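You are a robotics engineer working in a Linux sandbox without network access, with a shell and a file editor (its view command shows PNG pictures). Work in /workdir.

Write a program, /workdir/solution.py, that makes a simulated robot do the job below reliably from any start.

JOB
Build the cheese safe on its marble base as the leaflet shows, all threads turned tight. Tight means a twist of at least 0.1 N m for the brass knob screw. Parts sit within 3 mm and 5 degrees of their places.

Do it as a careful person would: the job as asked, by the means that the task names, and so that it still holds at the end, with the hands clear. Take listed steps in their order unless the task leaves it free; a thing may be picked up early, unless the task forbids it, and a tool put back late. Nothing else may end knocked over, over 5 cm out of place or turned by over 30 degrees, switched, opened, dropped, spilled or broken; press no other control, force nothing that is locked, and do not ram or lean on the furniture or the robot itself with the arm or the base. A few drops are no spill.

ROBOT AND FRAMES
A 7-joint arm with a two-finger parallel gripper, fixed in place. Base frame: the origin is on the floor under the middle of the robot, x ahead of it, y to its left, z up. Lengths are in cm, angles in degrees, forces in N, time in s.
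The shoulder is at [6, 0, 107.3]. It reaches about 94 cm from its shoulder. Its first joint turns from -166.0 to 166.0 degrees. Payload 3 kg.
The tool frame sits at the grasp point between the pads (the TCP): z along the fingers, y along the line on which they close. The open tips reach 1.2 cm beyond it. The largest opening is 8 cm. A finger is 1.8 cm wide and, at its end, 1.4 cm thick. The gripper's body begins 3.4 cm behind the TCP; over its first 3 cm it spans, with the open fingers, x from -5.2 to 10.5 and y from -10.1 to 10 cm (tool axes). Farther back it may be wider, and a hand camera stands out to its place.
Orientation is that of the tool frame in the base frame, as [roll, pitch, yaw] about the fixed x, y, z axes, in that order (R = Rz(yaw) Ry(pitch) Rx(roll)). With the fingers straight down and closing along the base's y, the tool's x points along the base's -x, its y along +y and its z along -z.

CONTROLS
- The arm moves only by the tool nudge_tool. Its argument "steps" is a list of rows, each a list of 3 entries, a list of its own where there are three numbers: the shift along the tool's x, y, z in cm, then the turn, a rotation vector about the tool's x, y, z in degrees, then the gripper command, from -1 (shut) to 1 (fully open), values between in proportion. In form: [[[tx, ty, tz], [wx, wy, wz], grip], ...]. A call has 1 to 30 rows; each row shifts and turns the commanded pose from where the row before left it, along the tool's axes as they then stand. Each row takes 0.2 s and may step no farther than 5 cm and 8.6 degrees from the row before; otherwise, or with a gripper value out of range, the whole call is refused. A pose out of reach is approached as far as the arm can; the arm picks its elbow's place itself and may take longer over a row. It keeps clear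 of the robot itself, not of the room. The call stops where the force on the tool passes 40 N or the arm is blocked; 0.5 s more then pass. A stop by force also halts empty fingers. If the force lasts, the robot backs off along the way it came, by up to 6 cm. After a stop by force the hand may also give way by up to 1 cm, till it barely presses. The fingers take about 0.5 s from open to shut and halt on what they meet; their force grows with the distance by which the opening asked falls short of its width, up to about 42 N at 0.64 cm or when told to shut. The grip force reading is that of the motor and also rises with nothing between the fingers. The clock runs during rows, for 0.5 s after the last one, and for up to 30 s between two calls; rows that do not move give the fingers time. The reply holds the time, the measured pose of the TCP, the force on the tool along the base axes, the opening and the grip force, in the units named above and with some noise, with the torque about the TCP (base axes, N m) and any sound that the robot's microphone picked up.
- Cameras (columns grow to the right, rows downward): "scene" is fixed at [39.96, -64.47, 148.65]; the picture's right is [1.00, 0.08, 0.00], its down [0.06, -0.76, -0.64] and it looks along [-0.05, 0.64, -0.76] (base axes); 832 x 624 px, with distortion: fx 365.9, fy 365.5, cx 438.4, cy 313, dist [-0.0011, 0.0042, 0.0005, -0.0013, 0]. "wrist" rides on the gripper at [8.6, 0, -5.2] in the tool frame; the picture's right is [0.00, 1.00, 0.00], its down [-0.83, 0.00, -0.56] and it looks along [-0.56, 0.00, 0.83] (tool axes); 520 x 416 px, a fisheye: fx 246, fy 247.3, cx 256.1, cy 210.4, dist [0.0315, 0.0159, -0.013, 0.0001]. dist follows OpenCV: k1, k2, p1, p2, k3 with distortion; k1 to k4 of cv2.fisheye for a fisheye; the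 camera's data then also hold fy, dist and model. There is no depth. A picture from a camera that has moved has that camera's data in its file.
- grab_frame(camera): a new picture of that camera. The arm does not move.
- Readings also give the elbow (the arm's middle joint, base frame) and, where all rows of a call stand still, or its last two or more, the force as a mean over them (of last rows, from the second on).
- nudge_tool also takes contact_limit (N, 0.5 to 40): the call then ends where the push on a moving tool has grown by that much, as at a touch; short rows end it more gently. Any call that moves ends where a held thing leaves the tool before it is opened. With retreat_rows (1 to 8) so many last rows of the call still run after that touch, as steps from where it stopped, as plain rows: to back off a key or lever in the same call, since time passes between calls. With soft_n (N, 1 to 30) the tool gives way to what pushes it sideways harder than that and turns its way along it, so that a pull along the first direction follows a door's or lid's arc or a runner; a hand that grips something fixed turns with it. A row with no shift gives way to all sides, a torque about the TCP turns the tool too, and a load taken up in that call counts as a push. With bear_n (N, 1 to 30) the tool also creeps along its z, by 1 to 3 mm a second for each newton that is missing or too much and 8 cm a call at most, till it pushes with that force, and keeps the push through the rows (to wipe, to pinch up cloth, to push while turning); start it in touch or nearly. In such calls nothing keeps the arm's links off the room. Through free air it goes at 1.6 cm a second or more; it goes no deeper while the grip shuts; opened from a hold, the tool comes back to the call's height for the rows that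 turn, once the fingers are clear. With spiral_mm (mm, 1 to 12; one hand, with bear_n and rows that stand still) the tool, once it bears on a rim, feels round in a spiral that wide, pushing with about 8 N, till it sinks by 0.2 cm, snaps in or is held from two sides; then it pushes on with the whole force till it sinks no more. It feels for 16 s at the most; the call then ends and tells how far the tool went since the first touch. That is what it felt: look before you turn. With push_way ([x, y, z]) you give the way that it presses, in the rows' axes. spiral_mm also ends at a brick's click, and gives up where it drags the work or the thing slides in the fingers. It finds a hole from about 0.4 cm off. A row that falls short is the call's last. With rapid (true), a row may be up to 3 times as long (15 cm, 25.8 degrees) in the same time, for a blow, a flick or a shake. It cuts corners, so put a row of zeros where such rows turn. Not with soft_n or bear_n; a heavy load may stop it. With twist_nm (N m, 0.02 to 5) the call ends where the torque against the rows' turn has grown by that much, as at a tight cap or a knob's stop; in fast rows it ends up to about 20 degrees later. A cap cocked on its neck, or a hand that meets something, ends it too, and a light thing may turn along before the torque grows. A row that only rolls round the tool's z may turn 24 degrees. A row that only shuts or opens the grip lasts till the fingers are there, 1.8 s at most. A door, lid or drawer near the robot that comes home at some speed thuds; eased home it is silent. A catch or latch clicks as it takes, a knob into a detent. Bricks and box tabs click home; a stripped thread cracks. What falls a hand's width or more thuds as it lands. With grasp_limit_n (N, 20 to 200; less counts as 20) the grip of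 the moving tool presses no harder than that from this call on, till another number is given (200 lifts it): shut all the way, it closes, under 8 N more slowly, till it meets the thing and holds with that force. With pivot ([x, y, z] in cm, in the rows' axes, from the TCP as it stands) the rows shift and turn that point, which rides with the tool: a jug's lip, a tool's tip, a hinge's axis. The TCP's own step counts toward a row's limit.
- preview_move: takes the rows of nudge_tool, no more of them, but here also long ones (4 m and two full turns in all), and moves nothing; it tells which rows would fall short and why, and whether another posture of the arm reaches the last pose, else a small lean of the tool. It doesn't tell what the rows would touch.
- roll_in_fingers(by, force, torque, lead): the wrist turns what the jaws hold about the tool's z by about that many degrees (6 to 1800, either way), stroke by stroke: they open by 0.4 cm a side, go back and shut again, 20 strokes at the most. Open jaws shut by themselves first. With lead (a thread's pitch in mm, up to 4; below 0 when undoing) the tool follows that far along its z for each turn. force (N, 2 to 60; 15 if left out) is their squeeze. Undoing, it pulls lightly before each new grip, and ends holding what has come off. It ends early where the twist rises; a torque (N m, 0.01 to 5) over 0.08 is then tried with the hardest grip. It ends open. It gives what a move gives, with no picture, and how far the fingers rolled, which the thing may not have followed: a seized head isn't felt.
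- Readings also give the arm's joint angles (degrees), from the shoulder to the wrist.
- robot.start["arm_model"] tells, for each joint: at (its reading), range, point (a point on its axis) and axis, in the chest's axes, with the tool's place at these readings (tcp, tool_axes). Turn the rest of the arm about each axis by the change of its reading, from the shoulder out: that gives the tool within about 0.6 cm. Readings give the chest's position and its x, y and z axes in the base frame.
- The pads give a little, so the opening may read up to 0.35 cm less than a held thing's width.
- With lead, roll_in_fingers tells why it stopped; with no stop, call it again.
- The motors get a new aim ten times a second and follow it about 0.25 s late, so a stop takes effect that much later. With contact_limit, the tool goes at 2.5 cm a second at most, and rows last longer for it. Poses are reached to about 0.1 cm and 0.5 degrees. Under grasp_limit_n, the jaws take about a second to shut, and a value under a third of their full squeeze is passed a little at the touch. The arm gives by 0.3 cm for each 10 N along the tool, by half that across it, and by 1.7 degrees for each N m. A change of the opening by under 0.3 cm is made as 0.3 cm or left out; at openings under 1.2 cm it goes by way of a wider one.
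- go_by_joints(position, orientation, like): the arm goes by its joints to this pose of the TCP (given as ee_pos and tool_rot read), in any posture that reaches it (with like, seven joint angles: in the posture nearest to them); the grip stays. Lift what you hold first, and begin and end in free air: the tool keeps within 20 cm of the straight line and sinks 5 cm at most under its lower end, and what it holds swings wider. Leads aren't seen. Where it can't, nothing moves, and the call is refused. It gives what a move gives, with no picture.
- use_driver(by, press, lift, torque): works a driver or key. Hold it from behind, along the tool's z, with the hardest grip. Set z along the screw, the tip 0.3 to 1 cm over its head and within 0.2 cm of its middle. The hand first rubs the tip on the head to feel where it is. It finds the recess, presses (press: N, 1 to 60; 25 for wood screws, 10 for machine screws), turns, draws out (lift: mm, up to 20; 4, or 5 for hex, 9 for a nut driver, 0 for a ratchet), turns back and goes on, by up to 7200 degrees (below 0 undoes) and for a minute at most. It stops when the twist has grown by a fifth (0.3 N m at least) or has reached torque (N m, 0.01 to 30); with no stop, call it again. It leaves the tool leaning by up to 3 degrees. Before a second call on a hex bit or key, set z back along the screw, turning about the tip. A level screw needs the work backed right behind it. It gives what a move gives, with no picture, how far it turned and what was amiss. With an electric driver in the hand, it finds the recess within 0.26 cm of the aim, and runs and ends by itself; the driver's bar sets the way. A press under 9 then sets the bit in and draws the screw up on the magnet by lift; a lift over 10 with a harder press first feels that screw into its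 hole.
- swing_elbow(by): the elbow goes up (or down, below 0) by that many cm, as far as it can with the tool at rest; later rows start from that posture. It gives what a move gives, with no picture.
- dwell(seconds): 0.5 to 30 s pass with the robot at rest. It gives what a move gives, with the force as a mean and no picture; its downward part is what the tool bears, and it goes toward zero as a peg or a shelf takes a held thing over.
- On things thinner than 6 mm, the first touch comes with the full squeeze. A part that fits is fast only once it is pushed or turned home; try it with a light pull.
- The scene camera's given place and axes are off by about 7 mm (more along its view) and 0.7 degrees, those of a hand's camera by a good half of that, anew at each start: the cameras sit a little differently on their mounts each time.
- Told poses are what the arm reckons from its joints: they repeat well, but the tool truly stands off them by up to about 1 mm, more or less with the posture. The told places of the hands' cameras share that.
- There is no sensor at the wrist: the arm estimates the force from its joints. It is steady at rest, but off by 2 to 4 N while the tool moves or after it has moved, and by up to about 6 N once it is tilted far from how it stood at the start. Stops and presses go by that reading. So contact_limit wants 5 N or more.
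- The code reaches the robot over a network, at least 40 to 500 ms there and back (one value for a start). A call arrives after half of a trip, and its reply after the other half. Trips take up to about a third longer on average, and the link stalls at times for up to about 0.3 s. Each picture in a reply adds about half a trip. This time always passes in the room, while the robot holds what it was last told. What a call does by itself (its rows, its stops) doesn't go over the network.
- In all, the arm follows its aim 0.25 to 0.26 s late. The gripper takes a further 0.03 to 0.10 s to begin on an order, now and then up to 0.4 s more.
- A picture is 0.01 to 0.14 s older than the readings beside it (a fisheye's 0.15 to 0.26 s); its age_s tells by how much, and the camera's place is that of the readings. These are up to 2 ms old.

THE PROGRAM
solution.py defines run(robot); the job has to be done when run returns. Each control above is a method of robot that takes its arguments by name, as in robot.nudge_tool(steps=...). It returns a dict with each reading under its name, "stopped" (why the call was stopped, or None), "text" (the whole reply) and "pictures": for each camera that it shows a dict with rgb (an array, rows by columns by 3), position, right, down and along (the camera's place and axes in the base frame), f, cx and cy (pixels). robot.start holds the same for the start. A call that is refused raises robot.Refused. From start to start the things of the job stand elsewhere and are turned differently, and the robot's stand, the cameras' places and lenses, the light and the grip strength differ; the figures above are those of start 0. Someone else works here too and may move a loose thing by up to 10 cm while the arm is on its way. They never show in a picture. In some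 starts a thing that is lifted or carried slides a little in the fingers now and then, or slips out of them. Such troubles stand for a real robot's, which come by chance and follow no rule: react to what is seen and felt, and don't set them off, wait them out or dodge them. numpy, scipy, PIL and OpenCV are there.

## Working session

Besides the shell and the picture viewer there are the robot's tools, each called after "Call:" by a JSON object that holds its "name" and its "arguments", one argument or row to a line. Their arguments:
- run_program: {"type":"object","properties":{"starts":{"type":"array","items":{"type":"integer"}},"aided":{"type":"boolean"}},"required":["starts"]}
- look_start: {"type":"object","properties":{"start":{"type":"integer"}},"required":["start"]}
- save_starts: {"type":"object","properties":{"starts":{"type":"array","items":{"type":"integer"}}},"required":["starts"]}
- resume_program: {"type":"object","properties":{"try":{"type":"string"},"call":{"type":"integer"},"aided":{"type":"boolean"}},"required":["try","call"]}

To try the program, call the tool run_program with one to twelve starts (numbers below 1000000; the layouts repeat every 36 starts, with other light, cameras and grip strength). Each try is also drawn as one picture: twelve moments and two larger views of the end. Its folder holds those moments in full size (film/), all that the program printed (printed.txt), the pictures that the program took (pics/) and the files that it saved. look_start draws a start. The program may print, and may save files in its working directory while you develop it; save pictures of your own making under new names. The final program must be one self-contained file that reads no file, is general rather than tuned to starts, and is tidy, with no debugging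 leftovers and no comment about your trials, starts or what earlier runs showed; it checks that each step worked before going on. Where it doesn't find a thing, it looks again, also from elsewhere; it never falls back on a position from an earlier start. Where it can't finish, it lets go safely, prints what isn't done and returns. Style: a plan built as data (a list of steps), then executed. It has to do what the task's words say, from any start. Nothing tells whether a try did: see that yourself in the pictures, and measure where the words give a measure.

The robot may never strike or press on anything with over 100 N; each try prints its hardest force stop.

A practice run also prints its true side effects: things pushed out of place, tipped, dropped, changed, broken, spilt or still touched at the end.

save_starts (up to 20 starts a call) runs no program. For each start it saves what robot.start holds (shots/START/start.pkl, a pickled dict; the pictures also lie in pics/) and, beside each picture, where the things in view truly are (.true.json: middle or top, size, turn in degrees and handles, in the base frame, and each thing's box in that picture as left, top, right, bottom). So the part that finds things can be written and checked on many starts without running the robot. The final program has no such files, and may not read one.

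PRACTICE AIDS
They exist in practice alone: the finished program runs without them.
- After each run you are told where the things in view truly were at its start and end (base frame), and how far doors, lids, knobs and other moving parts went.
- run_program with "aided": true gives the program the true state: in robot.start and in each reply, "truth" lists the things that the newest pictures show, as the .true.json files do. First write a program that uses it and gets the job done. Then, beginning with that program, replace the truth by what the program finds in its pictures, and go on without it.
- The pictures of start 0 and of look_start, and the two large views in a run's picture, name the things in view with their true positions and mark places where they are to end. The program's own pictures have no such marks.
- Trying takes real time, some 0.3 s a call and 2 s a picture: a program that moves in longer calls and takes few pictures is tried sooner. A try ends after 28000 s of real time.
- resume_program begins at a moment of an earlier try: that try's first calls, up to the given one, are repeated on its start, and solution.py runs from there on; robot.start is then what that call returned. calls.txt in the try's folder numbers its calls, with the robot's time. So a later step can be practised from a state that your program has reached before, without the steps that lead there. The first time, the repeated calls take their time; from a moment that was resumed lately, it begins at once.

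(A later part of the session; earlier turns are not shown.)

Call:
{"name": "run_program", "arguments": {
  "starts": [13,14,15,16,17,18,20,21],
  "aided": true
}}

```text
start 13: the program crashed; ended at 92 s after 41 calls; force stops 0; side effects: none; picture: runs/050_start13/film.png
truly, at the start (base frame, cm): marble base middle [52.2, 50.9, 82.1], turned -49.0 degrees; beech spacer sleeve middle [41.5, 40.3, 76.1], turned 65.0 degrees; round cheese shelf middle [30.4, 56.2, 75.1], turned 117.0 degrees; grooved post middle [13.9, 67.7, 80.8], turned -58.0 degrees; grooved post middle [17.0, 62.6, 80.8], turned -58.0 degrees; grooved post middle [22.2, 65.7, 80.8], turned -58.0 degrees; grooved post middle [19.0, 70.9, 80.8], turned -58.0 degrees; gauze panel middle [63.2, 33.0, 79.7], turned -43.0 degrees; gauze panel middle [65.9, 35.9, 79.7], turned -43.0 degrees; gauze panel middle [68.6, 38.9, 79.7], turned -43.0 degrees; gauze panel middle [71.3, 41.8, 79.7], turned -43.0 degrees; green safe roof middle [41.6, 75.1, 75.4], turned 104.0 degrees; white china knob middle [62.4, 15.7, 75.0], turned 101.0 degrees; post holder middle [18.0, 66.7, 75.1], turned -58.0 degrees
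truly, at the end (base frame, cm): marble base middle [52.2, 50.9, 82.1], turned -49.0 degrees; beech spacer sleeve middle [41.5, 40.3, 76.1], turned 65.0 degrees; round cheese shelf middle [30.4, 56.2, 75.1], turned 117.0 degrees; grooved post middle [13.9, 67.7, 80.8], turned -58.0 degrees; grooved post middle [17.0, 62.6, 80.8], turned -58.0 degrees; grooved post middle [22.2, 65.7, 80.8], turned -58.0 degrees; grooved post middle [19.0, 70.9, 80.8], turned -58.0 degrees; gauze panel middle [63.2, 33.0, 79.7], turned -43.0 degrees; gauze panel middle [65.9, 35.9, 79.7], turned -43.0 degrees; gauze panel middle [68.6, 38.9, 79.7], turned -43.0 degrees; gauze panel middle [71.3, 41.8, 79.7], turned -43.0 degrees; green safe roof middle [41.6, 75.1, 75.4], turned 104.0 degrees; white china knob middle [62.4, 15.7, 75.0], turned 101.0 degrees; brass knob screw middle [71.5, 18.1, 78.0], turned -34.0 degrees; panel holder middle [67.3, 37.4, 75.3], turned -43.0 degrees; cross screwdriver middle [74.7, 22.9, 84.8], turned -128.0 degrees
Traceback (most recent call last):
  File "solution.py", line 2589, in run
    _run(robot)
    ~~~~^^^^^^^
  File "solution.py", line 2506, in run
    if not attempt(job, *entry):
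           ~~~~~~~^^^^^^^^^^^^^
  File "solution.py", line 2495, in attempt
    step(job, *arguments)
    ~~~~^^^^^^^^^^^^^^^^^
  File "solution.py", line 2298, in find_parts
    missing = [kind for kind in LOOKS if not bench.all(kind) and not bench.discover(kind, chart)]
                                                                     ~~~~~~~~~~~~~~^^^^^^^^^^^^^
  File "solution.py", line 1460, in discover
    if not self.find(thing, chart, range(-150, 30, 4) if kind == "leaflet" else None, **options):
           ~~~~~~~~~^^^^^^^^^^^^^^^^^^^^^^^^^^^^^^^^^^^^^^^^^^^^^^^^^^^^^^^^^^^^^^^^^^^^^^^^^^^^
  File "solution.py", line 1442, in find
    for score, pose in chart.candidates(looks, yaws or range(0, period or 1, 6), allowed, 3):
                       ~~~~~~~~~~~~~~~~^^^^^^^^^^^^^^^^^^^^^^^^^^^^^^^^^^^^^^^^^^^^^^^^^^^^^
  File "solution.py", line 737, in candidates
    score = self.scores(looks, yaw)
  File "solution.py", line 730, in scores
    total = total + cv2.filter2D(self.layer(*key), -1, kernel, borderType=cv2.BORDER_CONSTANT)
                                 ~~~~~~~~~~^^^^^^
  File "solution.py", line 712, in layer
    total = total + weight * cv2.remap(image[material], uv, None, cv2.INTER_LINEAR)
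                                       ~~~~~^^^^^^^^^^
KeyError: 'table'

start 14: the program crashed; ended at 106 s after 41 calls; force stops 0; side effects: none; picture: runs/050_start14/film.png
truly, at the start (base frame, cm): marble base middle [40.4, 54.5, 82.1], turned 141.0 degrees; beech spacer sleeve middle [59.7, 13.1, 76.1], turned 38.0 degrees; round cheese shelf middle [17.8, 58.4, 75.1], turned -66.0 degrees; grooved post middle [2.5, 69.9, 80.8], turned -51.0 degrees; grooved post middle [6.3, 65.2, 80.8], turned -51.0 degrees; grooved post middle [11.0, 69.0, 80.8], turned -51.0 degrees; grooved post middle [7.2, 73.7, 80.8], turned -51.0 degrees; gauze panel middle [44.0, 30.0, 79.7], turned -51.0 degrees; gauze panel middle [47.1, 32.5, 79.7], turned -51.0 degrees; gauze panel middle [50.2, 35.1, 79.7], turned -51.0 degrees; gauze panel middle [53.3, 37.6, 79.7], turned -51.0 degrees; green safe roof middle [27.8, 76.9, 75.4], turned -132.0 degrees; white china knob middle [30.5, 44.0, 75.0], turned 156.0 degrees; brass knob screw middle [63.9, 23.9, 78.0], turned -43.0 degrees; panel holder middle [48.6, 33.8, 75.3], turned -51.0 degrees; cross screwdriver middle [67.8, 28.2, 84.8], turned -137.0 degrees
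truly, at the end (base frame, cm): marble base middle [40.4, 54.5, 82.1], turned 141.0 degrees; beech spacer sleeve middle [59.7, 13.1, 76.1], turned 38.0 degrees; round cheese shelf middle [17.8, 58.4, 75.1], turned -66.0 degrees; grooved post middle [2.5, 69.9, 80.8], turned -51.0 degrees; grooved post middle [6.3, 65.2, 80.8], turned -51.0 degrees; grooved post middle [11.0, 69.0, 80.8], turned -51.0 degrees; grooved post middle [7.2, 73.7, 80.8], turned -51.0 degrees; gauze panel middle [44.0, 30.0, 79.7], turned -51.0 degrees; gauze panel middle [47.1, 32.5, 79.7], turned -51.0 degrees; gauze panel middle [50.2, 35.1, 79.7], turned -51.0 degrees; gauze panel middle [53.3, 37.6, 79.7], turned -51.0 degrees; green safe roof middle [27.8, 76.9, 75.4], turned -132.0 degrees; white china knob middle [30.5, 44.0, 75.0], turned 156.0 degrees; brass knob screw middle [63.9, 23.9, 78.0], turned -43.0 degrees; panel holder middle [48.6, 33.8, 75.3], turned -51.0 degrees; leaflet middle [67.4, 68.5, 87.3], turned -55.0 degrees
Traceback (most recent call last):
  File "solution.py", line 2589, in run
    _run(robot)
    ~~~~^^^^^^^
  File "solution.py", line 2506, in run
    if not attempt(job, *entry):
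           ~~~~~~~^^^^^^^^^^^^^
  File "solution.py", line 2495, in attempt
    step(job, *arguments)
    ~~~~^^^^^^^^^^^^^^^^^
  File "solution.py", line 2298, in find_parts
    missing = [kind for kind in LOOKS if not bench.all(kind) and not bench.discover(kind, chart)]
                                                                     ~~~~~~~~~~~~~~^^^^^^^^^^^^^
  File "solution.py", line 1460, in discover
    if not self.find(thing, chart, range(-150, 30, 4) if kind == "leaflet" else None, **options):
           ~~~~~~~~~^^^^^^^^^^^^^^^^^^^^^^^^^^^^^^^^^^^^^^^^^^^^^^^^^^^^^^^^^^^^^^^^^^^^^^^^^^^^
  File "solution.py", line 1442, in find
    for score, pose in chart.candidates(looks, yaws or range(0, period or 1, 6), allowed, 3):
                       ~~~~~~~~~~~~~~~~^^^^^^^^^^^^^^^^^^^^^^^^^^^^^^^^^^^^^^^^^^^^^^^^^^^^^
  File "solution.py", line 737, in candidates
    score = self.scores(looks, yaw)
  File "solution.py", line 730, in scores
    total = total + cv2.filter2D(self.layer(*key), -1, kernel, borderType=cv2.BORDER_CONSTANT)
                                 ~~~~~~~~~~^^^^^^
  File "solution.py", line 712, in layer
    total = total + weight * cv2.remap(image[material], uv, None, cv2.INTER_LINEAR)
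                                       ~~~~~^^^^^^^^^^
KeyError: 'table'

start 15: the program crashed; ended at 104 s after 41 calls; force stops 0; side effects: none; picture: runs/050_start15/film.png
truly, at the start (base frame, cm): marble base middle [47.6, 46.4, 82.1], turned 138.0 degrees; beech spacer sleeve middle [42.8, 32.1, 76.1], turned -180.0 degrees; round cheese shelf middle [26.7, 56.3, 75.1], turned -41.0 degrees; grooved post middle [11.5, 65.1, 80.8], turned -51.0 degrees; grooved post middle [15.3, 60.5, 80.8], turned -51.0 degrees; grooved post middle [20.0, 64.3, 80.8], turned -51.0 degrees; grooved post middle [16.2, 68.9, 80.8], turned -51.0 degrees; gauze panel middle [60.8, 32.8, 79.7], turned -44.0 degrees; gauze panel middle [63.6, 35.7, 79.7], turned -44.0 degrees; gauze panel middle [66.4, 38.5, 79.7], turned -44.0 degrees; gauze panel middle [69.2, 41.4, 79.7], turned -44.0 degrees; green safe roof middle [35.9, 76.8, 75.4], turned 26.0 degrees; white china knob middle [59.4, 19.0, 75.0], turned 116.0 degrees; brass knob screw middle [72.7, 20.7, 78.0], turned -18.0 degrees; post holder middle [15.8, 64.7, 75.1], turned -51.0 degrees
truly, at the end (base frame, cm): marble base middle [47.6, 46.4, 82.1], turned 138.0 degrees; beech spacer sleeve middle [42.8, 32.1, 76.1], turned -180.0 degrees; round cheese shelf middle [26.7, 56.3, 75.1], turned -41.0 degrees; grooved post middle [11.5, 65.1, 80.8], turned -51.0 degrees; grooved post middle [15.3, 60.5, 80.8], turned -51.0 degrees; grooved post middle [20.0, 64.3, 80.8], turned -51.0 degrees; grooved post middle [16.2, 68.9, 80.8], turned -51.0 degrees; gauze panel middle [60.8, 32.8, 79.7], turned -44.0 degrees; gauze panel middle [63.6, 35.7, 79.7], turned -44.0 degrees; gauze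 panel middle [66.4, 38.5, 79.7], turned -44.0 degrees; gauze panel middle [69.2, 41.4, 79.7], turned -44.0 degrees; green safe roof middle [35.9, 76.8, 75.4], turned 26.0 degrees; white china knob middle [59.4, 19.0, 75.0], turned 116.0 degrees; brass knob screw middle [72.7, 20.7, 78.0], turned -18.0 degrees; panel holder middle [65.0, 37.1, 75.3], turned -44.0 degrees; leaflet middle [75.8, 58.6, 87.3], turned -50.0 degrees
Traceback (most recent call last):
  File "solution.py", line 2589, in run
    _run(robot)
    ~~~~^^^^^^^
  File "solution.py", line 2506, in run
    if not attempt(job, *entry):
           ~~~~~~~^^^^^^^^^^^^^
  File "solution.py", line 2495, in attempt
    step(job, *arguments)
    ~~~~^^^^^^^^^^^^^^^^^
  File "solution.py", line 2298, in find_parts
    missing = [kind for kind in LOOKS if not bench.all(kind) and not bench.discover(kind, chart)]
                                                                     ~~~~~~~~~~~~~~^^^^^^^^^^^^^
  File "solution.py", line 1460, in discover
    if not self.find(thing, chart, range(-150, 30, 4) if kind == "leaflet" else None, **options):
           ~~~~~~~~~^^^^^^^^^^^^^^^^^^^^^^^^^^^^^^^^^^^^^^^^^^^^^^^^^^^^^^^^^^^^^^^^^^^^^^^^^^^^
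  File "solution.py", line 1442, in find
    for score, pose in chart.candidates(looks, yaws or range(0, period or 1, 6), allowed, 3):
                       ~~~~~~~~~~~~~~~~^^^^^^^^^^^^^^^^^^^^^^^^^^^^^^^^^^^^^^^^^^^^^^^^^^^^^
  File "solution.py", line 737, in candidates
    score = self.scores(looks, yaw)
  File "solution.py", line 730, in scores
    total = total + cv2.filter2D(self.layer(*key), -1, kernel, borderType=cv2.BORDER_CONSTANT)
                                 ~~~~~~~~~~^^^^^^
  File "solution.py", line 712, in layer
    total = total + weight * cv2.remap(image[material], uv, None, cv2.INTER_LINEAR)
                                       ~~~~~^^^^^^^^^^
KeyError: 'table'

start 16: the program crashed; ended at 92 s after 41 calls; force stops 0; side effects: none; picture: runs/050_start16/film.png
truly, at the start (base frame, cm): marble base middle [46.8, 45.4, 82.1], turned 136.0 degrees; beech spacer sleeve middle [48.8, 21.3, 76.1], turned -74.0 degrees; round cheese shelf middle [24.6, 56.9, 75.1], turned -139.0 degrees; grooved post middle [10.5, 66.2, 80.8], turned -42.0 degrees; grooved post middle [15.0, 62.3, 80.8], turned -42.0 degrees; grooved post middle [19.0, 66.8, 80.8], turned -42.0 degrees; grooved post middle [14.5, 70.7, 80.8], turned -42.0 degrees; gauze panel middle [59.5, 30.0, 79.7], turned -48.0 degrees; gauze panel middle [62.5, 32.6, 79.7], turned -48.0 degrees; gauze panel middle [65.5, 35.3, 79.7], turned -48.0 degrees; gauze panel middle [68.5, 37.9, 79.7], turned -48.0 degrees; green safe roof middle [35.2, 72.9, 75.4], turned -149.0 degrees; white china knob middle [58.3, 19.2, 75.0], turned -140.0 degrees; brass knob screw middle [69.9, 20.0, 78.0], turned -56.0 degrees; post holder middle [14.7, 66.5, 75.1], turned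 -42.0 degrees; panel holder middle [64.0, 34.0, 75.3], turned -48.0 degrees
truly, at the end (base frame, cm): marble base middle [46.8, 45.4, 82.1], turned 136.0 degrees; beech spacer sleeve middle [48.8, 21.3, 76.1], turned -74.0 degrees; round cheese shelf middle [24.6, 56.9, 75.1], turned -139.0 degrees; grooved post middle [10.5, 66.2, 80.8], turned -42.0 degrees; grooved post middle [15.0, 62.3, 80.8], turned -42.0 degrees; grooved post middle [19.0, 66.8, 80.8], turned -42.0 degrees; grooved post middle [14.5, 70.7, 80.8], turned -42.0 degrees; gauze panel middle [59.5, 30.0, 79.7], turned -48.0 degrees; gauze panel middle [62.5, 32.6, 79.7], turned -48.0 degrees; gauze panel middle [65.5, 35.3, 79.7], turned -48.0 degrees; gauze panel middle [68.5, 37.9, 79.7], turned -48.0 degrees; green safe roof middle [35.2, 72.9, 75.4], turned -149.0 degrees; white china knob middle [58.3, 19.2, 75.0], turned -140.0 degrees; brass knob screw middle [69.9, 20.0, 78.0], turned -56.0 degrees; panel holder middle [64.0, 34.0, 75.3], turned -48.0 degrees; cross screwdriver middle [74.7, 23.2, 84.8], turned -151.0 degrees
Traceback (most recent call last):
  File "solution.py", line 2589, in run
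    _run(robot)
    ~~~~^^^^^^^
  File "solution.py", line 2506, in run
    if not attempt(job, *entry):
           ~~~~~~~^^^^^^^^^^^^^
  File "solution.py", line 2495, in attempt
    step(job, *arguments)
    ~~~~^^^^^^^^^^^^^^^^^
  File "solution.py", line 2298, in find_parts
    missing = [kind for kind in LOOKS if not bench.all(kind) and not bench.discover(kind, chart)]
                                                                     ~~~~~~~~~~~~~~^^^^^^^^^^^^^
  File "solution.py", line 1460, in discover
    if not self.find(thing, chart, range(-150, 30, 4) if kind == "leaflet" else None, **options):
           ~~~~~~~~~^^^^^^^^^^^^^^^^^^^^^^^^^^^^^^^^^^^^^^^^^^^^^^^^^^^^^^^^^^^^^^^^^^^^^^^^^^^^
  File "solution.py", line 1442, in find
    for score, pose in chart.candidates(looks, yaws or range(0, period or 1, 6), allowed, 3):
                       ~~~~~~~~~~~~~~~~^^^^^^^^^^^^^^^^^^^^^^^^^^^^^^^^^^^^^^^^^^^^^^^^^^^^^
  File "solution.py", line 737, in candidates
    score = self.scores(looks, yaw)
  File "solution.py", line 730, in scores
    total = total + cv2.filter2D(self.layer(*key), -1, kernel, borderType=cv2.BORDER_CONSTANT)
                                 ~~~~~~~~~~^^^^^^
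  File "solution.py", line 712, in layer
    total = total + weight * cv2.remap(image[material], uv, None, cv2.INTER_LINEAR)
                                       ~~~~~^^^^^^^^^^
KeyError: 'table'

start 17: the program crashed; ended at 100 s after 41 calls; force stops 0; side effects: none; picture: runs/050_start17/film.png
truly, at the start (base frame, cm): marble base middle [49.6, 42.5, 82.1], turned -36.0 degrees; beech spacer sleeve middle [62.1, 53.6, 76.1], turned 179.0 degrees; round cheese shelf middle [29.5, 47.9, 75.1], turned -41.0 degrees; grooved post middle [14.6, 60.2, 80.8], turned -61.0 degrees; grooved post middle [17.5, 54.9, 80.8], turned -61.0 degrees; grooved post middle [22.8, 57.9, 80.8], turned -61.0 degrees; grooved post middle [19.9, 63.1, 80.8], turned -61.0 degrees; gauze panel middle [67.9, 31.0, 79.7], turned -47.0 degrees; gauze panel middle [70.8, 33.7, 79.7], turned -47.0 degrees; gauze panel middle [73.7, 36.4, 79.7], turned -47.0 degrees; gauze panel middle [76.7, 39.1, 79.7], turned -47.0 degrees; green safe roof middle [34.9, 69.4, 75.4], turned 50.0 degrees; white china knob middle [39.4, 32.1, 75.0], turned 93.0 degrees; brass knob screw middle [66.1, 9.3, 78.0], turned -45.0 degrees; post holder middle [18.7, 59.0, 75.1], turned -61.0 degrees
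truly, at the end (base frame, cm): marble base middle [49.6, 42.5, 82.1], turned -36.0 degrees; beech spacer sleeve middle [62.1, 53.6, 76.1], turned 179.0 degrees; round cheese shelf middle [29.5, 47.9, 75.1], turned -41.0 degrees; grooved post middle [14.6, 60.2, 80.8], turned -61.0 degrees; grooved post middle [17.5, 54.9, 80.8], turned -61.0 degrees; grooved post middle [22.8, 57.9, 80.8], turned -61.0 degrees; grooved post middle [19.9, 63.1, 80.8], turned -61.0 degrees; gauze panel middle [67.9, 31.0, 79.7], turned -47.0 degrees; gauze panel middle [70.8, 33.7, 79.7], turned -47.0 degrees; gauze panel middle [73.7, 36.4, 79.7], turned -47.0 degrees; gauze panel middle [76.7, 39.1, 79.7], turned -47.0 degrees; green safe roof middle [34.9, 69.4, 75.4], turned 50.0 degrees; white china knob middle [39.4, 32.1, 75.0], turned 93.0 degrees; brass knob screw middle [66.1, 9.3, 78.0], turned -45.0 degrees; panel holder middle [72.3, 35.0, 75.3], turned -47.0 degrees; cross screwdriver middle [70.2, 13.4, 84.8], turned -139.0 degrees
Traceback (most recent call last):
  File "solution.py", line 2589, in run
    _run(robot)
    ~~~~^^^^^^^
  File "solution.py", line 2506, in run
    if not attempt(job, *entry):
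           ~~~~~~~^^^^^^^^^^^^^
  File "solution.py", line 2495, in attempt
    step(job, *arguments)
    ~~~~^^^^^^^^^^^^^^^^^
  File "solution.py", line 2298, in find_parts
    missing = [kind for kind in LOOKS if not bench.all(kind) and not bench.discover(kind, chart)]
                                                                     ~~~~~~~~~~~~~~^^^^^^^^^^^^^
  File "solution.py", line 1460, in discover
    if not self.find(thing, chart, range(-150, 30, 4) if kind == "leaflet" else None, **options):
           ~~~~~~~~~^^^^^^^^^^^^^^^^^^^^^^^^^^^^^^^^^^^^^^^^^^^^^^^^^^^^^^^^^^^^^^^^^^^^^^^^^^^^
  File "solution.py", line 1442, in find
    for score, pose in chart.candidates(looks, yaws or range(0, period or 1, 6), allowed, 3):
                       ~~~~~~~~~~~~~~~~^^^^^^^^^^^^^^^^^^^^^^^^^^^^^^^^^^^^^^^^^^^^^^^^^^^^^
  File "solution.py", line 737, in candidates
    score = self.scores(looks, yaw)
  File "solution.py", line 730, in scores
    total = total + cv2.filter2D(self.layer(*key), -1, kernel, borderType=cv2.BORDER_CONSTANT)
                                 ~~~~~~~~~~^^^^^^
  File "solution.py", line 712, in layer
    total = total + weight * cv2.remap(image[material], uv, None, cv2.INTER_LINEAR)
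                                       ~~~~~^^^^^^^^^^
KeyError: 'table'

start 18: the program crashed; ended at 94 s after 42 calls; force stops 0; side effects: none; picture: runs/050_start18/film.png
truly, at the start (base frame, cm): marble base middle [51.4, 43.0, 82.1], turned -44.0 degrees; beech spacer sleeve middle [48.5, 20.7, 76.1], turned -142.0 degrees; round cheese shelf middle [30.8, 50.2, 75.1], turned 37.0 degrees; grooved post middle [16.1, 61.6, 80.8], turned -30.0 degrees; grooved post middle [21.3, 58.6, 80.8], turned -30.0 degrees; grooved post middle [24.3, 63.8, 80.8], turned -30.0 degrees; grooved post middle [19.1, 66.8, 80.8], turned -30.0 degrees; gauze panel middle [64.8, 27.5, 79.7], turned -36.0 degrees; gauze panel middle [67.1, 30.7, 79.7], turned -36.0 degrees; gauze panel middle [69.5, 33.9, 79.7], turned -36.0 degrees; gauze panel middle [71.9, 37.2, 79.7], turned -36.0 degrees; green safe roof middle [40.7, 71.4, 75.4], turned -52.0 degrees; white china knob middle [81.7, 21.5, 75.0], turned -25.0 degrees; cross screwdriver middle [69.5, 12.8, 84.8], turned -136.0 degrees; screwdriver holder middle [67.7, 10.7, 76.2], turned -41.0 degrees
truly, at the end (base frame, cm): marble base middle [51.4, 43.0, 82.1], turned -44.0 degrees; beech spacer sleeve middle [48.5, 20.7, 76.1], turned -142.0 degrees; round cheese shelf middle [30.8, 50.2, 75.1], turned 37.0 degrees; grooved post middle [16.1, 61.6, 80.8], turned -30.0 degrees; grooved post middle [21.3, 58.6, 80.8], turned -30.0 degrees; grooved post middle [24.3, 63.8, 80.8], turned -30.0 degrees; grooved post middle [19.1, 66.8, 80.8], turned -30.0 degrees; gauze panel middle [64.8, 27.5, 79.7], turned -36.0 degrees; gauze panel middle [67.1, 30.7, 79.7], turned -36.0 degrees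; gauze panel middle [69.5, 33.9, 79.7], turned -36.0 degrees; gauze panel middle [71.9, 37.2, 79.7], turned -36.0 degrees; green safe roof middle [40.7, 71.4, 75.4], turned -52.0 degrees; white china knob middle [81.7, 21.5, 75.0], turned -25.0 degrees; brass knob screw middle [65.7, 8.4, 78.0], turned -41.0 degrees; panel holder middle [68.3, 32.3, 75.3], turned -36.0 degrees; leaflet middle [76.8, 59.2, 87.3], turned -41.0 degrees
Traceback (most recent call last):
  File "solution.py", line 2589, in run
    _run(robot)
    ~~~~^^^^^^^
  File "solution.py", line 2506, in run
    if not attempt(job, *entry):
           ~~~~~~~^^^^^^^^^^^^^
  File "solution.py", line 2495, in attempt
    step(job, *arguments)
    ~~~~^^^^^^^^^^^^^^^^^
  File "solution.py", line 2298, in find_parts
    missing = [kind for kind in LOOKS if not bench.all(kind) and not bench.discover(kind, chart)]
                                                                     ~~~~~~~~~~~~~~^^^^^^^^^^^^^
  File "solution.py", line 1460, in discover
    if not self.find(thing, chart, range(-150, 30, 4) if kind == "leaflet" else None, **options):
           ~~~~~~~~~^^^^^^^^^^^^^^^^^^^^^^^^^^^^^^^^^^^^^^^^^^^^^^^^^^^^^^^^^^^^^^^^^^^^^^^^^^^^
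  File "solution.py", line 1442, in find
    for score, pose in chart.candidates(looks, yaws or range(0, period or 1, 6), allowed, 3):
                       ~~~~~~~~~~~~~~~~^^^^^^^^^^^^^^^^^^^^^^^^^^^^^^^^^^^^^^^^^^^^^^^^^^^^^
  File "solution.py", line 737, in candidates
    score = self.scores(looks, yaw)
  File "solution.py", line 730, in scores
    total = total + cv2.filter2D(self.layer(*key), -1, kernel, borderType=cv2.BORDER_CONSTANT)
                                 ~~~~~~~~~~^^^^^^
  File "solution.py", line 712, in layer
    total = total + weight * cv2.remap(image[material], uv, None, cv2.INTER_LINEAR)
                                       ~~~~~^^^^^^^^^^
KeyError: 'table'

start 20: the program crashed; ended at 190 s after 82 calls; force stops 0; side effects: none; picture: runs/050_start20/film.png
truly, at the start (base frame, cm): marble base middle [42.0, 55.8, 82.1], turned -46.0 degrees; beech spacer sleeve middle [34.8, 39.9, 76.1], turned 58.0 degrees; round cheese shelf middle [18.0, 57.8, 75.1], turned -40.0 degrees; grooved post middle [6.7, 72.4, 80.8], turned -61.0 degrees; grooved post middle [9.7, 67.1, 80.8], turned -61.0 degrees; grooved post middle [14.9, 70.1, 80.8], turned -61.0 degrees; grooved post middle [12.0, 75.3, 80.8], turned -61.0 degrees; gauze panel middle [53.4, 37.0, 79.7], turned -34.0 degrees; gauze panel middle [55.7, 40.3, 79.7], turned -34.0 degrees; gauze panel middle [57.9, 43.6, 79.7], turned -34.0 degrees; gauze panel middle [60.1, 47.0, 79.7], turned -34.0 degrees; green safe roof middle [32.6, 78.5, 75.4], turned -54.0 degrees; white china knob middle [52.8, 20.7, 75.0], turned 97.0 degrees; brass knob screw middle [68.0, 25.6, 78.0], turned -7.0 degrees; cross screwdriver middle [68.7, 31.3, 84.8], turned -101.0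 degrees
truly, at the end (base frame, cm): marble base middle [42.0, 55.8, 82.1], turned -46.0 degrees; beech spacer sleeve middle [34.8, 39.9, 76.1], turned 58.0 degrees; round cheese shelf middle [18.0, 57.8, 75.1], turned -40.0 degrees; grooved post middle [6.7, 72.4, 80.8], turned -61.0 degrees; grooved post middle [9.7, 67.1, 80.8], turned -61.0 degrees; grooved post middle [14.9, 70.1, 80.8], turned -61.0 degrees; grooved post middle [12.0, 75.3, 80.8], turned -61.0 degrees; gauze panel middle [53.4, 37.0, 79.7], turned -34.0 degrees; gauze panel middle [55.7, 40.3, 79.7], turned -34.0 degrees; gauze panel middle [57.9, 43.6, 79.7], turned -34.0 degrees; gauze panel middle [60.1, 47.0, 79.7], turned -34.0 degrees; green safe roof middle [32.6, 78.5, 75.4], turned -54.0 degrees; white china knob middle [52.8, 20.7, 75.0], turned 97.0 degrees; brass knob screw middle [68.0, 25.6, 78.0], turned -7.0 degrees; panel holder middle [56.8, 42.0, 75.3], turned -34.0 degrees; cross screwdriver middle [68.7, 31.3, 84.8], turned -101.0 degrees
find the base: the base could not be measured
Traceback (most recent call last):
  File "solution.py", line 2589, in run
    _run(robot)
    ~~~~^^^^^^^
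  File "solution.py", line 2506, in run
    if not attempt(job, *entry):
           ~~~~~~~^^^^^^^^^^^^^
  File "solution.py", line 2495, in attempt
    step(job, *arguments)
    ~~~~^^^^^^^^^^^^^^^^^
  File "solution.py", line 2298, in find_parts
    missing = [kind for kind in LOOKS if not bench.all(kind) and not bench.discover(kind, chart)]
                                                                     ~~~~~~~~~~~~~~^^^^^^^^^^^^^
  File "solution.py", line 1460, in discover
    if not self.find(thing, chart, range(-150, 30, 4) if kind == "leaflet" else None, **options):
           ~~~~~~~~~^^^^^^^^^^^^^^^^^^^^^^^^^^^^^^^^^^^^^^^^^^^^^^^^^^^^^^^^^^^^^^^^^^^^^^^^^^^^
  File "solution.py", line 1442, in find
    for score, pose in chart.candidates(looks, yaws or range(0, period or 1, 6), allowed, 3):
                       ~~~~~~~~~~~~~~~~^^^^^^^^^^^^^^^^^^^^^^^^^^^^^^^^^^^^^^^^^^^^^^^^^^^^^
  File "solution.py", line 737, in candidates
    score = self.scores(looks, yaw)
  File "solution.py", line 730, in scores
    total = total + cv2.filter2D(self.layer(*key), -1, kernel, borderType=cv2.BORDER_CONSTANT)
                                 ~~~~~~~~~~^^^^^^
  File "solution.py", line 712, in layer
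    total = total + weight * cv2.remap(image[material], uv, None, cv2.INTER_LINEAR)
                                       ~~~~~^^^^^^^^^^
KeyError: 'table'

start 21: the program crashed; ended at 94 s after 41 calls; force stops 0; side effects: none; picture: runs/050_start21/film.png
truly, at the start (base frame, cm): marble base middle [39.8, 40.4, 82.1], turned -50.0 degrees; beech spacer sleeve middle [54.3, 62.1, 76.1], turned -2.0 degrees; round cheese shelf middle [10.8, 68.4, 75.1], turned -62.0 degrees; grooved post middle [16.5, 52.4, 80.8], turned -56.0 degrees; grooved post middle [19.8, 47.4, 80.8], turned -56.0 degrees; grooved post middle [24.8, 50.7, 80.8], turned -56.0 degrees; grooved post middle [21.5, 55.7, 80.8], turned -56.0 degrees; gauze panel middle [53.6, 25.9, 79.7], turned -55.0 degrees; gauze panel middle [56.8, 28.2, 79.7], turned -55.0 degrees; gauze panel middle [60.1, 30.4, 79.7], turned -55.0 degrees; gauze panel middle [63.4, 32.7, 79.7], turned -55.0 degrees; green safe roof middle [33.7, 64.4, 75.4], turned -49.0 degrees; white china knob middle [45.4, 22.3, 75.0], turned -145.0 degrees; brass knob screw middle [73.9, 18.8, 78.0], turned -26.0 degrees; post holder middle [20.6, 51.5, 75.1], turned -56.0 degrees
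truly, at the end (base frame, cm): marble base middle [39.8, 40.4, 82.1], turned -50.0 degrees; beech spacer sleeve middle [54.3, 62.1, 76.1], turned -2.0 degrees; round cheese shelf middle [10.8, 68.4, 75.1], turned -62.0 degrees; grooved post middle [16.5, 52.4, 80.8], turned -56.0 degrees; grooved post middle [19.8, 47.4, 80.8], turned -56.0 degrees; grooved post middle [24.8, 50.7, 80.8], turned -56.0 degrees; grooved post middle [21.5, 55.7, 80.8], turned -56.0 degrees; gauze panel middle [53.6, 25.9, 79.7], turned -55.0 degrees; gauze panel middle [56.8, 28.2, 79.7], turned -55.0 degrees; gauze panel middle [60.1, 30.4, 79.7], turned -55.0 degrees; gauze panel middle [63.4, 32.7, 79.7], turned -55.0 degrees; green safe roof middle [33.7, 64.4, 75.4], turned -49.0 degrees; white china knob middle [45.4, 22.3, 75.0], turned -145.0 degrees; brass knob screw middle [73.9, 18.8, 78.0], turned -26.0 degrees; panel holder middle [58.5, 29.3, 75.3], turned -55.0 degrees; post holder middle [20.6, 51.5, 75.1], turned -56.0 degrees
Traceback (most recent call last):
  File "solution.py", line 2589, in run
    _run(robot)
    ~~~~^^^^^^^
  File "solution.py", line 2506, in run
    if not attempt(job, *entry):
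           ~~~~~~~^^^^^^^^^^^^^
  File "solution.py", line 2495, in attempt
    step(job, *arguments)
    ~~~~^^^^^^^^^^^^^^^^^
  File "solution.py", line 2298, in find_parts
    missing = [kind for kind in LOOKS if not bench.all(kind) and not bench.discover(kind, chart)]
                                                                     ~~~~~~~~~~~~~~^^^^^^^^^^^^^
  File "solution.py", line 1460, in discover
    if not self.find(thing, chart, range(-150, 30, 4) if kind == "leaflet" else None, **options):
           ~~~~~~~~~^^^^^^^^^^^^^^^^^^^^^^^^^^^^^^^^^^^^^^^^^^^^^^^^^^^^^^^^^^^^^^^^^^^^^^^^^^^^
  File "solution.py", line 1442, in find
    for score, pose in chart.candidates(looks, yaws or range(0, period or 1, 6), allowed, 3):
                       ~~~~~~~~~~~~~~~~^^^^^^^^^^^^^^^^^^^^^^^^^^^^^^^^^^^^^^^^^^^^^^^^^^^^^
  File "solution.py", line 737, in candidates
    score = self.scores(looks, yaw)
  File "solution.py", line 730, in scores
    total = total + cv2.filter2D(self.layer(*key), -1, kernel, borderType=cv2.BORDER_CONSTANT)
                                 ~~~~~~~~~~^^^^^^
  File "solution.py", line 712, in layer
    total = total + weight * cv2.remap(image[material], uv, None, cv2.INTER_LINEAR)
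                                       ~~~~~^^^^^^^^^^
KeyError: 'table'
```

```bash
cd /workdir; python3 dev/sum.py 050 | cut -c1-230
```

```text
== 050_start13 last: find the parts 41 stuck {}
    [find the parts] table 0.94 [61.64 61.44 73.94] 134.92
== 050_start14 last: find the parts 41 stuck {}
    [find the parts] table 0.79 [47.27 61.68 73.97] 135.06
== 050_start15 last: find the parts 41 stuck {}
    [find the parts] table 0.84 [58.12 58.04 74.05] 134.97
== 050_start16 last: find the parts 41 stuck {}
    [find the parts] table 0.88 [54.35 54.54 74. ] 135.12
== 050_start17 last: find the parts 41 stuck {}
    [find the parts] table 0.77 [61.39 54.62 74.05] 135.16
== 050_start18 last: find the parts 42 stuck {}
    [find the base] elbow 6.68
    [find the parts] table 0.86 [61.56 54.55 74. ] 135.02
== 050_start20 last: find the parts 82 stuck {}
    [find the base] elbow 5.27
    [find the base] TROUBLE find the base the base could not be measured
    [find the base] elbow 4.99
    [find the parts] table 0.55 [50.84 65.22 74.05] 135.1
== 050_start21 last: find the parts 41 stuck {}
    [find the parts] table 0.85 [54.62 54.48 74.03] 134.89
```

```bash
cd /workdir && wc -l src/*.py && grep -n '"table"' src/*.py
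```

```text
   105 src/a_geometry.py
   149 src/b_shapes.py
   144 src/c_parts.py
   211 src/d_vision.py
   185 src/e_search.py
   154 src/e_tracing.py
   249 src/f_arm.py
   388 src/g_bench.py
   669 src/h_hands.py
   256 src/i_job.py
  2510 total
src/e_search.py:44:    looks = [("table", 0, patch((40, 2), at=[(0, -2)]), 0.4), ("white", 0, patch((40, 2), at=[(0, -2)]), -0.6)]
src/g_bench.py:225:        dbg("table", best.quality, best.pose.p, best.pose.yaw)
```

```bash
cd /workdir && cat src/e_search.py
```

```text
# ------------------------------------------------------------------------------------ search

CELL = 0.25


def tints(rgb):
    """Brightness, greenness and blueness on a log scale, where light adds a constant to each."""
    red, green, blue = np.moveaxis(np.log(np.maximum(rgb, 0) + 6), -1, 0)
    return np.stack([(red + green + blue) / 3, green - red, blue - green], -1)


def materials(view, table_tint):
    """How much each pixel looks like each material, from 0 to 255, judged against the table's wood."""
    light, green, blue = np.moveaxis(tints(view.image) - table_tint, -1, 0)

    def ramp(value, low, high):
        return np.clip((value - low) / (high - low), 0, 1)

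    lit = ramp(light, -1.3, -0.8)
    shares = {"white": lit * ramp(blue + green, 0.08, 0.2) * ramp(blue, 0.02, 0.1) * ramp(blue, 0.6, 0.45),
              "green": lit * ramp(green - 0.5 * blue, 0.14, 0.28),
              "orange": lit * ramp(blue + green, -0.3, -0.55),
              "blue": ramp(blue, 0.4, 0.6) * ramp(green, 0.1, 0.25),
              "dark": ramp(light, -0.45, -1.1),
              "beech": ramp(light, -0.3, 0) * ramp(green, -0.015, -0.05) * ramp(blue, -0.35, -0.2),
              "light": ramp(light, -1.5, 1.5), "cool": ramp(blue, -0.6, 0.6)}
    return {name: (255 * share).astype(np.uint8) for name, share in shares.items()}


def patch(outer, inner=0.0, at=((0, 0),)):
    """Points between two outlines about each centre; an outline is a radius or a rectangle's sides."""
    ticks = np.arange(-100, 101) * CELL
    points = np.stack(np.meshgrid(ticks, ticks), -1).reshape(-1, 2)

    def within(size):
        if np.isscalar(size):
            return np.linalg.norm(points, axis=1) < size
        return (np.abs(points) < np.array(size) / 2).all(1)

    return np.vstack([points[within(outer) & ~within(inner)] + centre for centre in at])


def leaflet_looks():
    looks = [("table", 0, patch((40, 2), at=[(0, -2)]), 0.4), ("white", 0, patch((40, 2), at=[(0, -2)]), -0.6)]
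    for z in (2.2, 4.5, 10.7):
        y = z / np.tan(np.radians(LEAFLET_SLOPE))
        looks += [("white", z, patch((41, 1.2), at=[(0, y)]), 0.2),
                  ("white", z, patch((2, 1.2), at=[(-19.5, y), (19.5, y)]), 0.15),
                  ("white", z, patch((2, 1.2), at=[(-23, y), (23, y)]), -0.15)]
    return looks


# For each thing: the turn after which it looks the same, the least score that counts as a find, and
# what it shows from above, as (material, height, points, weight).
LOOKS = {
    "base": (90, 0.2, [("white", SLAB, patch((17.8, 17.8), 6.5), 0.9),
                        ("white", SLAB, patch((23, 23), (20, 20)), -0.9),
                        ("dark", SLAB, patch((1.6, 1.6), at=CORNERS), 0.3)]),
    "roof": (90, 0.5, [("green", ROOF_PLATE, patch((17.5, 17.5)), 1.0),
                       ("green", ROOF_PLATE, patch((22, 22), (19, 19)), -0.8)]),
    "rack": (180, 0.2, [("orange", RACK_HIGH, patch((14.6, 15.6)), 0.7),
                        ("orange", RACK_HIGH, patch((19, 20), (16.5, 17.5)), -0.5),
                        ("green", SEAT + PANEL_HIGH, patch((12.5, 0.6), at=SLOTS), 0.6)]),
    "block": (360, 0.4, [("orange", BLOCK_HIGH, patch((5.6, 10.6)), 0.8),
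                         ("orange", BLOCK_HIGH, patch((9, 14), (7, 12)), -0.5),
                         ("blue", 20.0, patch(1.3, at=[(0, 3.2)]), 0.7)]),
    "stand": (90, 0.2, [("orange", SLAB, patch((10.6, 10.6)), 0.8),
                        ("orange", SLAB, patch((15, 15), (12.5, 12.5)), -0.8),
                        ("beech", SEAT + POST_HIGH, patch((1.8, 1.8), at=PITS), 0.3)]),
    "shelf": (36, 0.25, [("beech", 0.6, patch(5.2, 2), 0.5), ("beech", 0.6, patch(7, 5.8), -0.5),
                        ("dark", 0.6, patch(0.3, at=[3.6 * toward(a)[:2] for a in range(0, 360, 36)]), 0.5),
                        ("dark", 0.6, patch(5.2, 2), -0.8), ("dark", SHELF_HIGH, patch(0.6), 0.4)]),
    "leaflet": (360, 0.45, leaflet_looks()),
    "knob": (0, 0.4, [("white", KNOB_HIGH, patch(1.5, 0.5), 1.0), ("white", KNOB_HIGH, patch(3.8, 2.6), -1.2)]),
    "sleeve": (0, 0.3, [("dark", SLEEVE_HIGH, patch(0.6), 1.0), ("dark", SLEEVE_HIGH, patch(1.2, 0.9), -0.9),
                        ("beech", SLEEVE_HIGH, patch(1.2, 0.9), 0.3)]),
}


class Chart:
    """Several views laid over each other on level planes, to find things by what they show there."""

    def __init__(self, views, table_tint, table_z, low, high):
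        self.views, self.table_z, self.low = views, table_z, np.round(low)
        ticks = [np.arange(a, b) + 1.5 * CELL for a, b in zip(self.low, high)]
        self.nodes = np.stack(np.meshgrid(*ticks), -1)
        self.size = tuple(round(len(t) / CELL) for t in ticks)
        self.places = self.low + CELL * np.stack(np.meshgrid(*map(np.arange, self.size)), -1)
        self.images = [materials(view, table_tint) for view in views]
        self.layers = {}

    def layer(self, material, height):
        """A material on a level plane, as a mean over the views that favours those from above."""
        if (material, height) not in self.layers:
            points = np.dstack([self.nodes, np.full(self.nodes.shape[:2], self.table_z + height)])
            total, weights = 0, 2e-3
            for view, image in zip(self.views, self.images):
                steep = np.maximum(unit(view.camera.p - points)[..., 2], 0) ** 4
                shown = steep > 0.002
                shown[shown] = view.shows(points[shown])
                weight = cv2.resize(cv2.erode((steep * shown).astype(np.float32), None), self.size)
                uv = cv2.resize(view.project(points).astype(np.float32), self.size)
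                total = total + weight * cv2.remap(image[material], uv, None, cv2.INTER_LINEAR)
                weights = weights + weight
            self.layers[material, height] = total / weights / 255
        return self.layers[material, height]

    def scores(self, looks, yaw):
        """How well a thing with that heading would explain the pictures, for each place."""
        kernels = {}
        for material, height, points, weight in looks:
            cells = np.round(points @ turn(yaw * Z)[:2, :2].T / CELL).astype(int)
            kernels.setdefault((material, height), []).append(np.c_[cells, np.full(len(cells), weight / len(cells))])
        total = 0
        for key, entries in kernels.items():
            entries = np.vstack(entries)
            cells = entries[:, :2].astype(int)
            half = np.abs(cells).max(0)
            kernel = np.zeros(2 * half[::-1] + 1, np.float32)
            np.add.at(kernel, tuple((cells + half).T[::-1]), entries[:, 2])
            total = total + cv2.filter2D(self.layer(*key), -1, kernel, borderType=cv2.BORDER_CONSTANT)
        return total

    def candidates(self, looks, yaws, allowed, count):
        """The best-scoring upright poses where the mask allows, as (score, pose)."""
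        best, best_yaw = np.full(self.size[::-1], -9.0), np.zeros(self.size[::-1])
        for yaw in yaws:
            score = self.scores(looks, yaw)
            best_yaw[score > best] = yaw
            best = np.maximum(best, score)
        best[~allowed] = -9
        found = []
        for _ in range(count):
            at = np.unravel_index(best.argmax(), best.shape)
            found.append((best[at], Pose.upright([*self.places[at], self.table_z], best_yaw[at])))
            best[np.linalg.norm(self.places - self.places[at], axis=-1) < 3] = -9
        return found

    def within(self, points):
        """The mask of the points' convex outline."""
        mask = np.zeros(self.size[::-1], np.uint8)
        cv2.fillConvexPoly(mask, cv2.convexHull(((points[:, :2] - self.low) / CELL).astype(np.int32)), 1)
        return mask > 0

    def table_poses(self):
        """Where the table's outline shows best."""
        slope = sum(np.hypot(*np.gradient(cv2.GaussianBlur(self.layer(material, 0), (0, 0), 3)))
                    for material in ("light", "cool"))
        self.layers["edge", 0] = slope / (slope + 0.005)
        rim, inward = TABLE.rows[:, :2], TABLE.rows[:, 6:8]
        looks = [("edge", 0, rim, 1.0), ("edge", 0, np.vstack([rim + by * inward for by in (2.5, 4)]), -1.0)]
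        return [pose for _, pose in self.candidates(looks, range(180), self.places[..., 0] > 25, 5)]


def spots_in_reach(nearest, z):
    return np.array([around(r, a, z) for r in range(nearest, 92, 2) for a in np.arange(-30, 100, 1.5)])


def table_height_of(views):
    """The level at which the views agree best in their colours."""
    images = [tints(cv2.GaussianBlur(view.image, (0, 0), 2)) * np.float32([0.3, 1, 1]) for view in views]
    level = spots_in_reach(46, 0)

    def discord(z):
        points = level + z * Z
        seen = np.array([view.shows(points) & (unit(view.camera.p - points)[:, 2] > 0.55) for view in views])
        samples = np.array([view.sample(view.project(points)[None], image)[0]
                            for view, image in zip(views, images)])
        count = np.maximum(seen.sum(0), 1)
        mean = (seen[..., None] * samples).sum(0) / count[:, None]
        return (seen * np.linalg.norm(samples - mean, axis=-1)).sum() / (count - 1).sum()

    return min(np.arange(58.0, 90.0), key=discord)


def table_tint_of(views, z):
    """The commonest tint on the table's plane within the arm's reach."""
    points = spots_in_reach(56, z)
    samples = np.vstack([tints(view.sample(view.project(points)[None])[0])[
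        view.shows(points) & (unit(view.camera.p - points)[:, 2] > 0.7)] for view in views])
    tint = np.median(samples[samples[:, 2] < np.percentile(samples[:, 2], 70)], 0)
    for _ in range(4):
        tint = np.median(samples[(np.abs(samples - tint) < (0.4, 0.06, 0.08)).all(1)], 0)
    return tint
```

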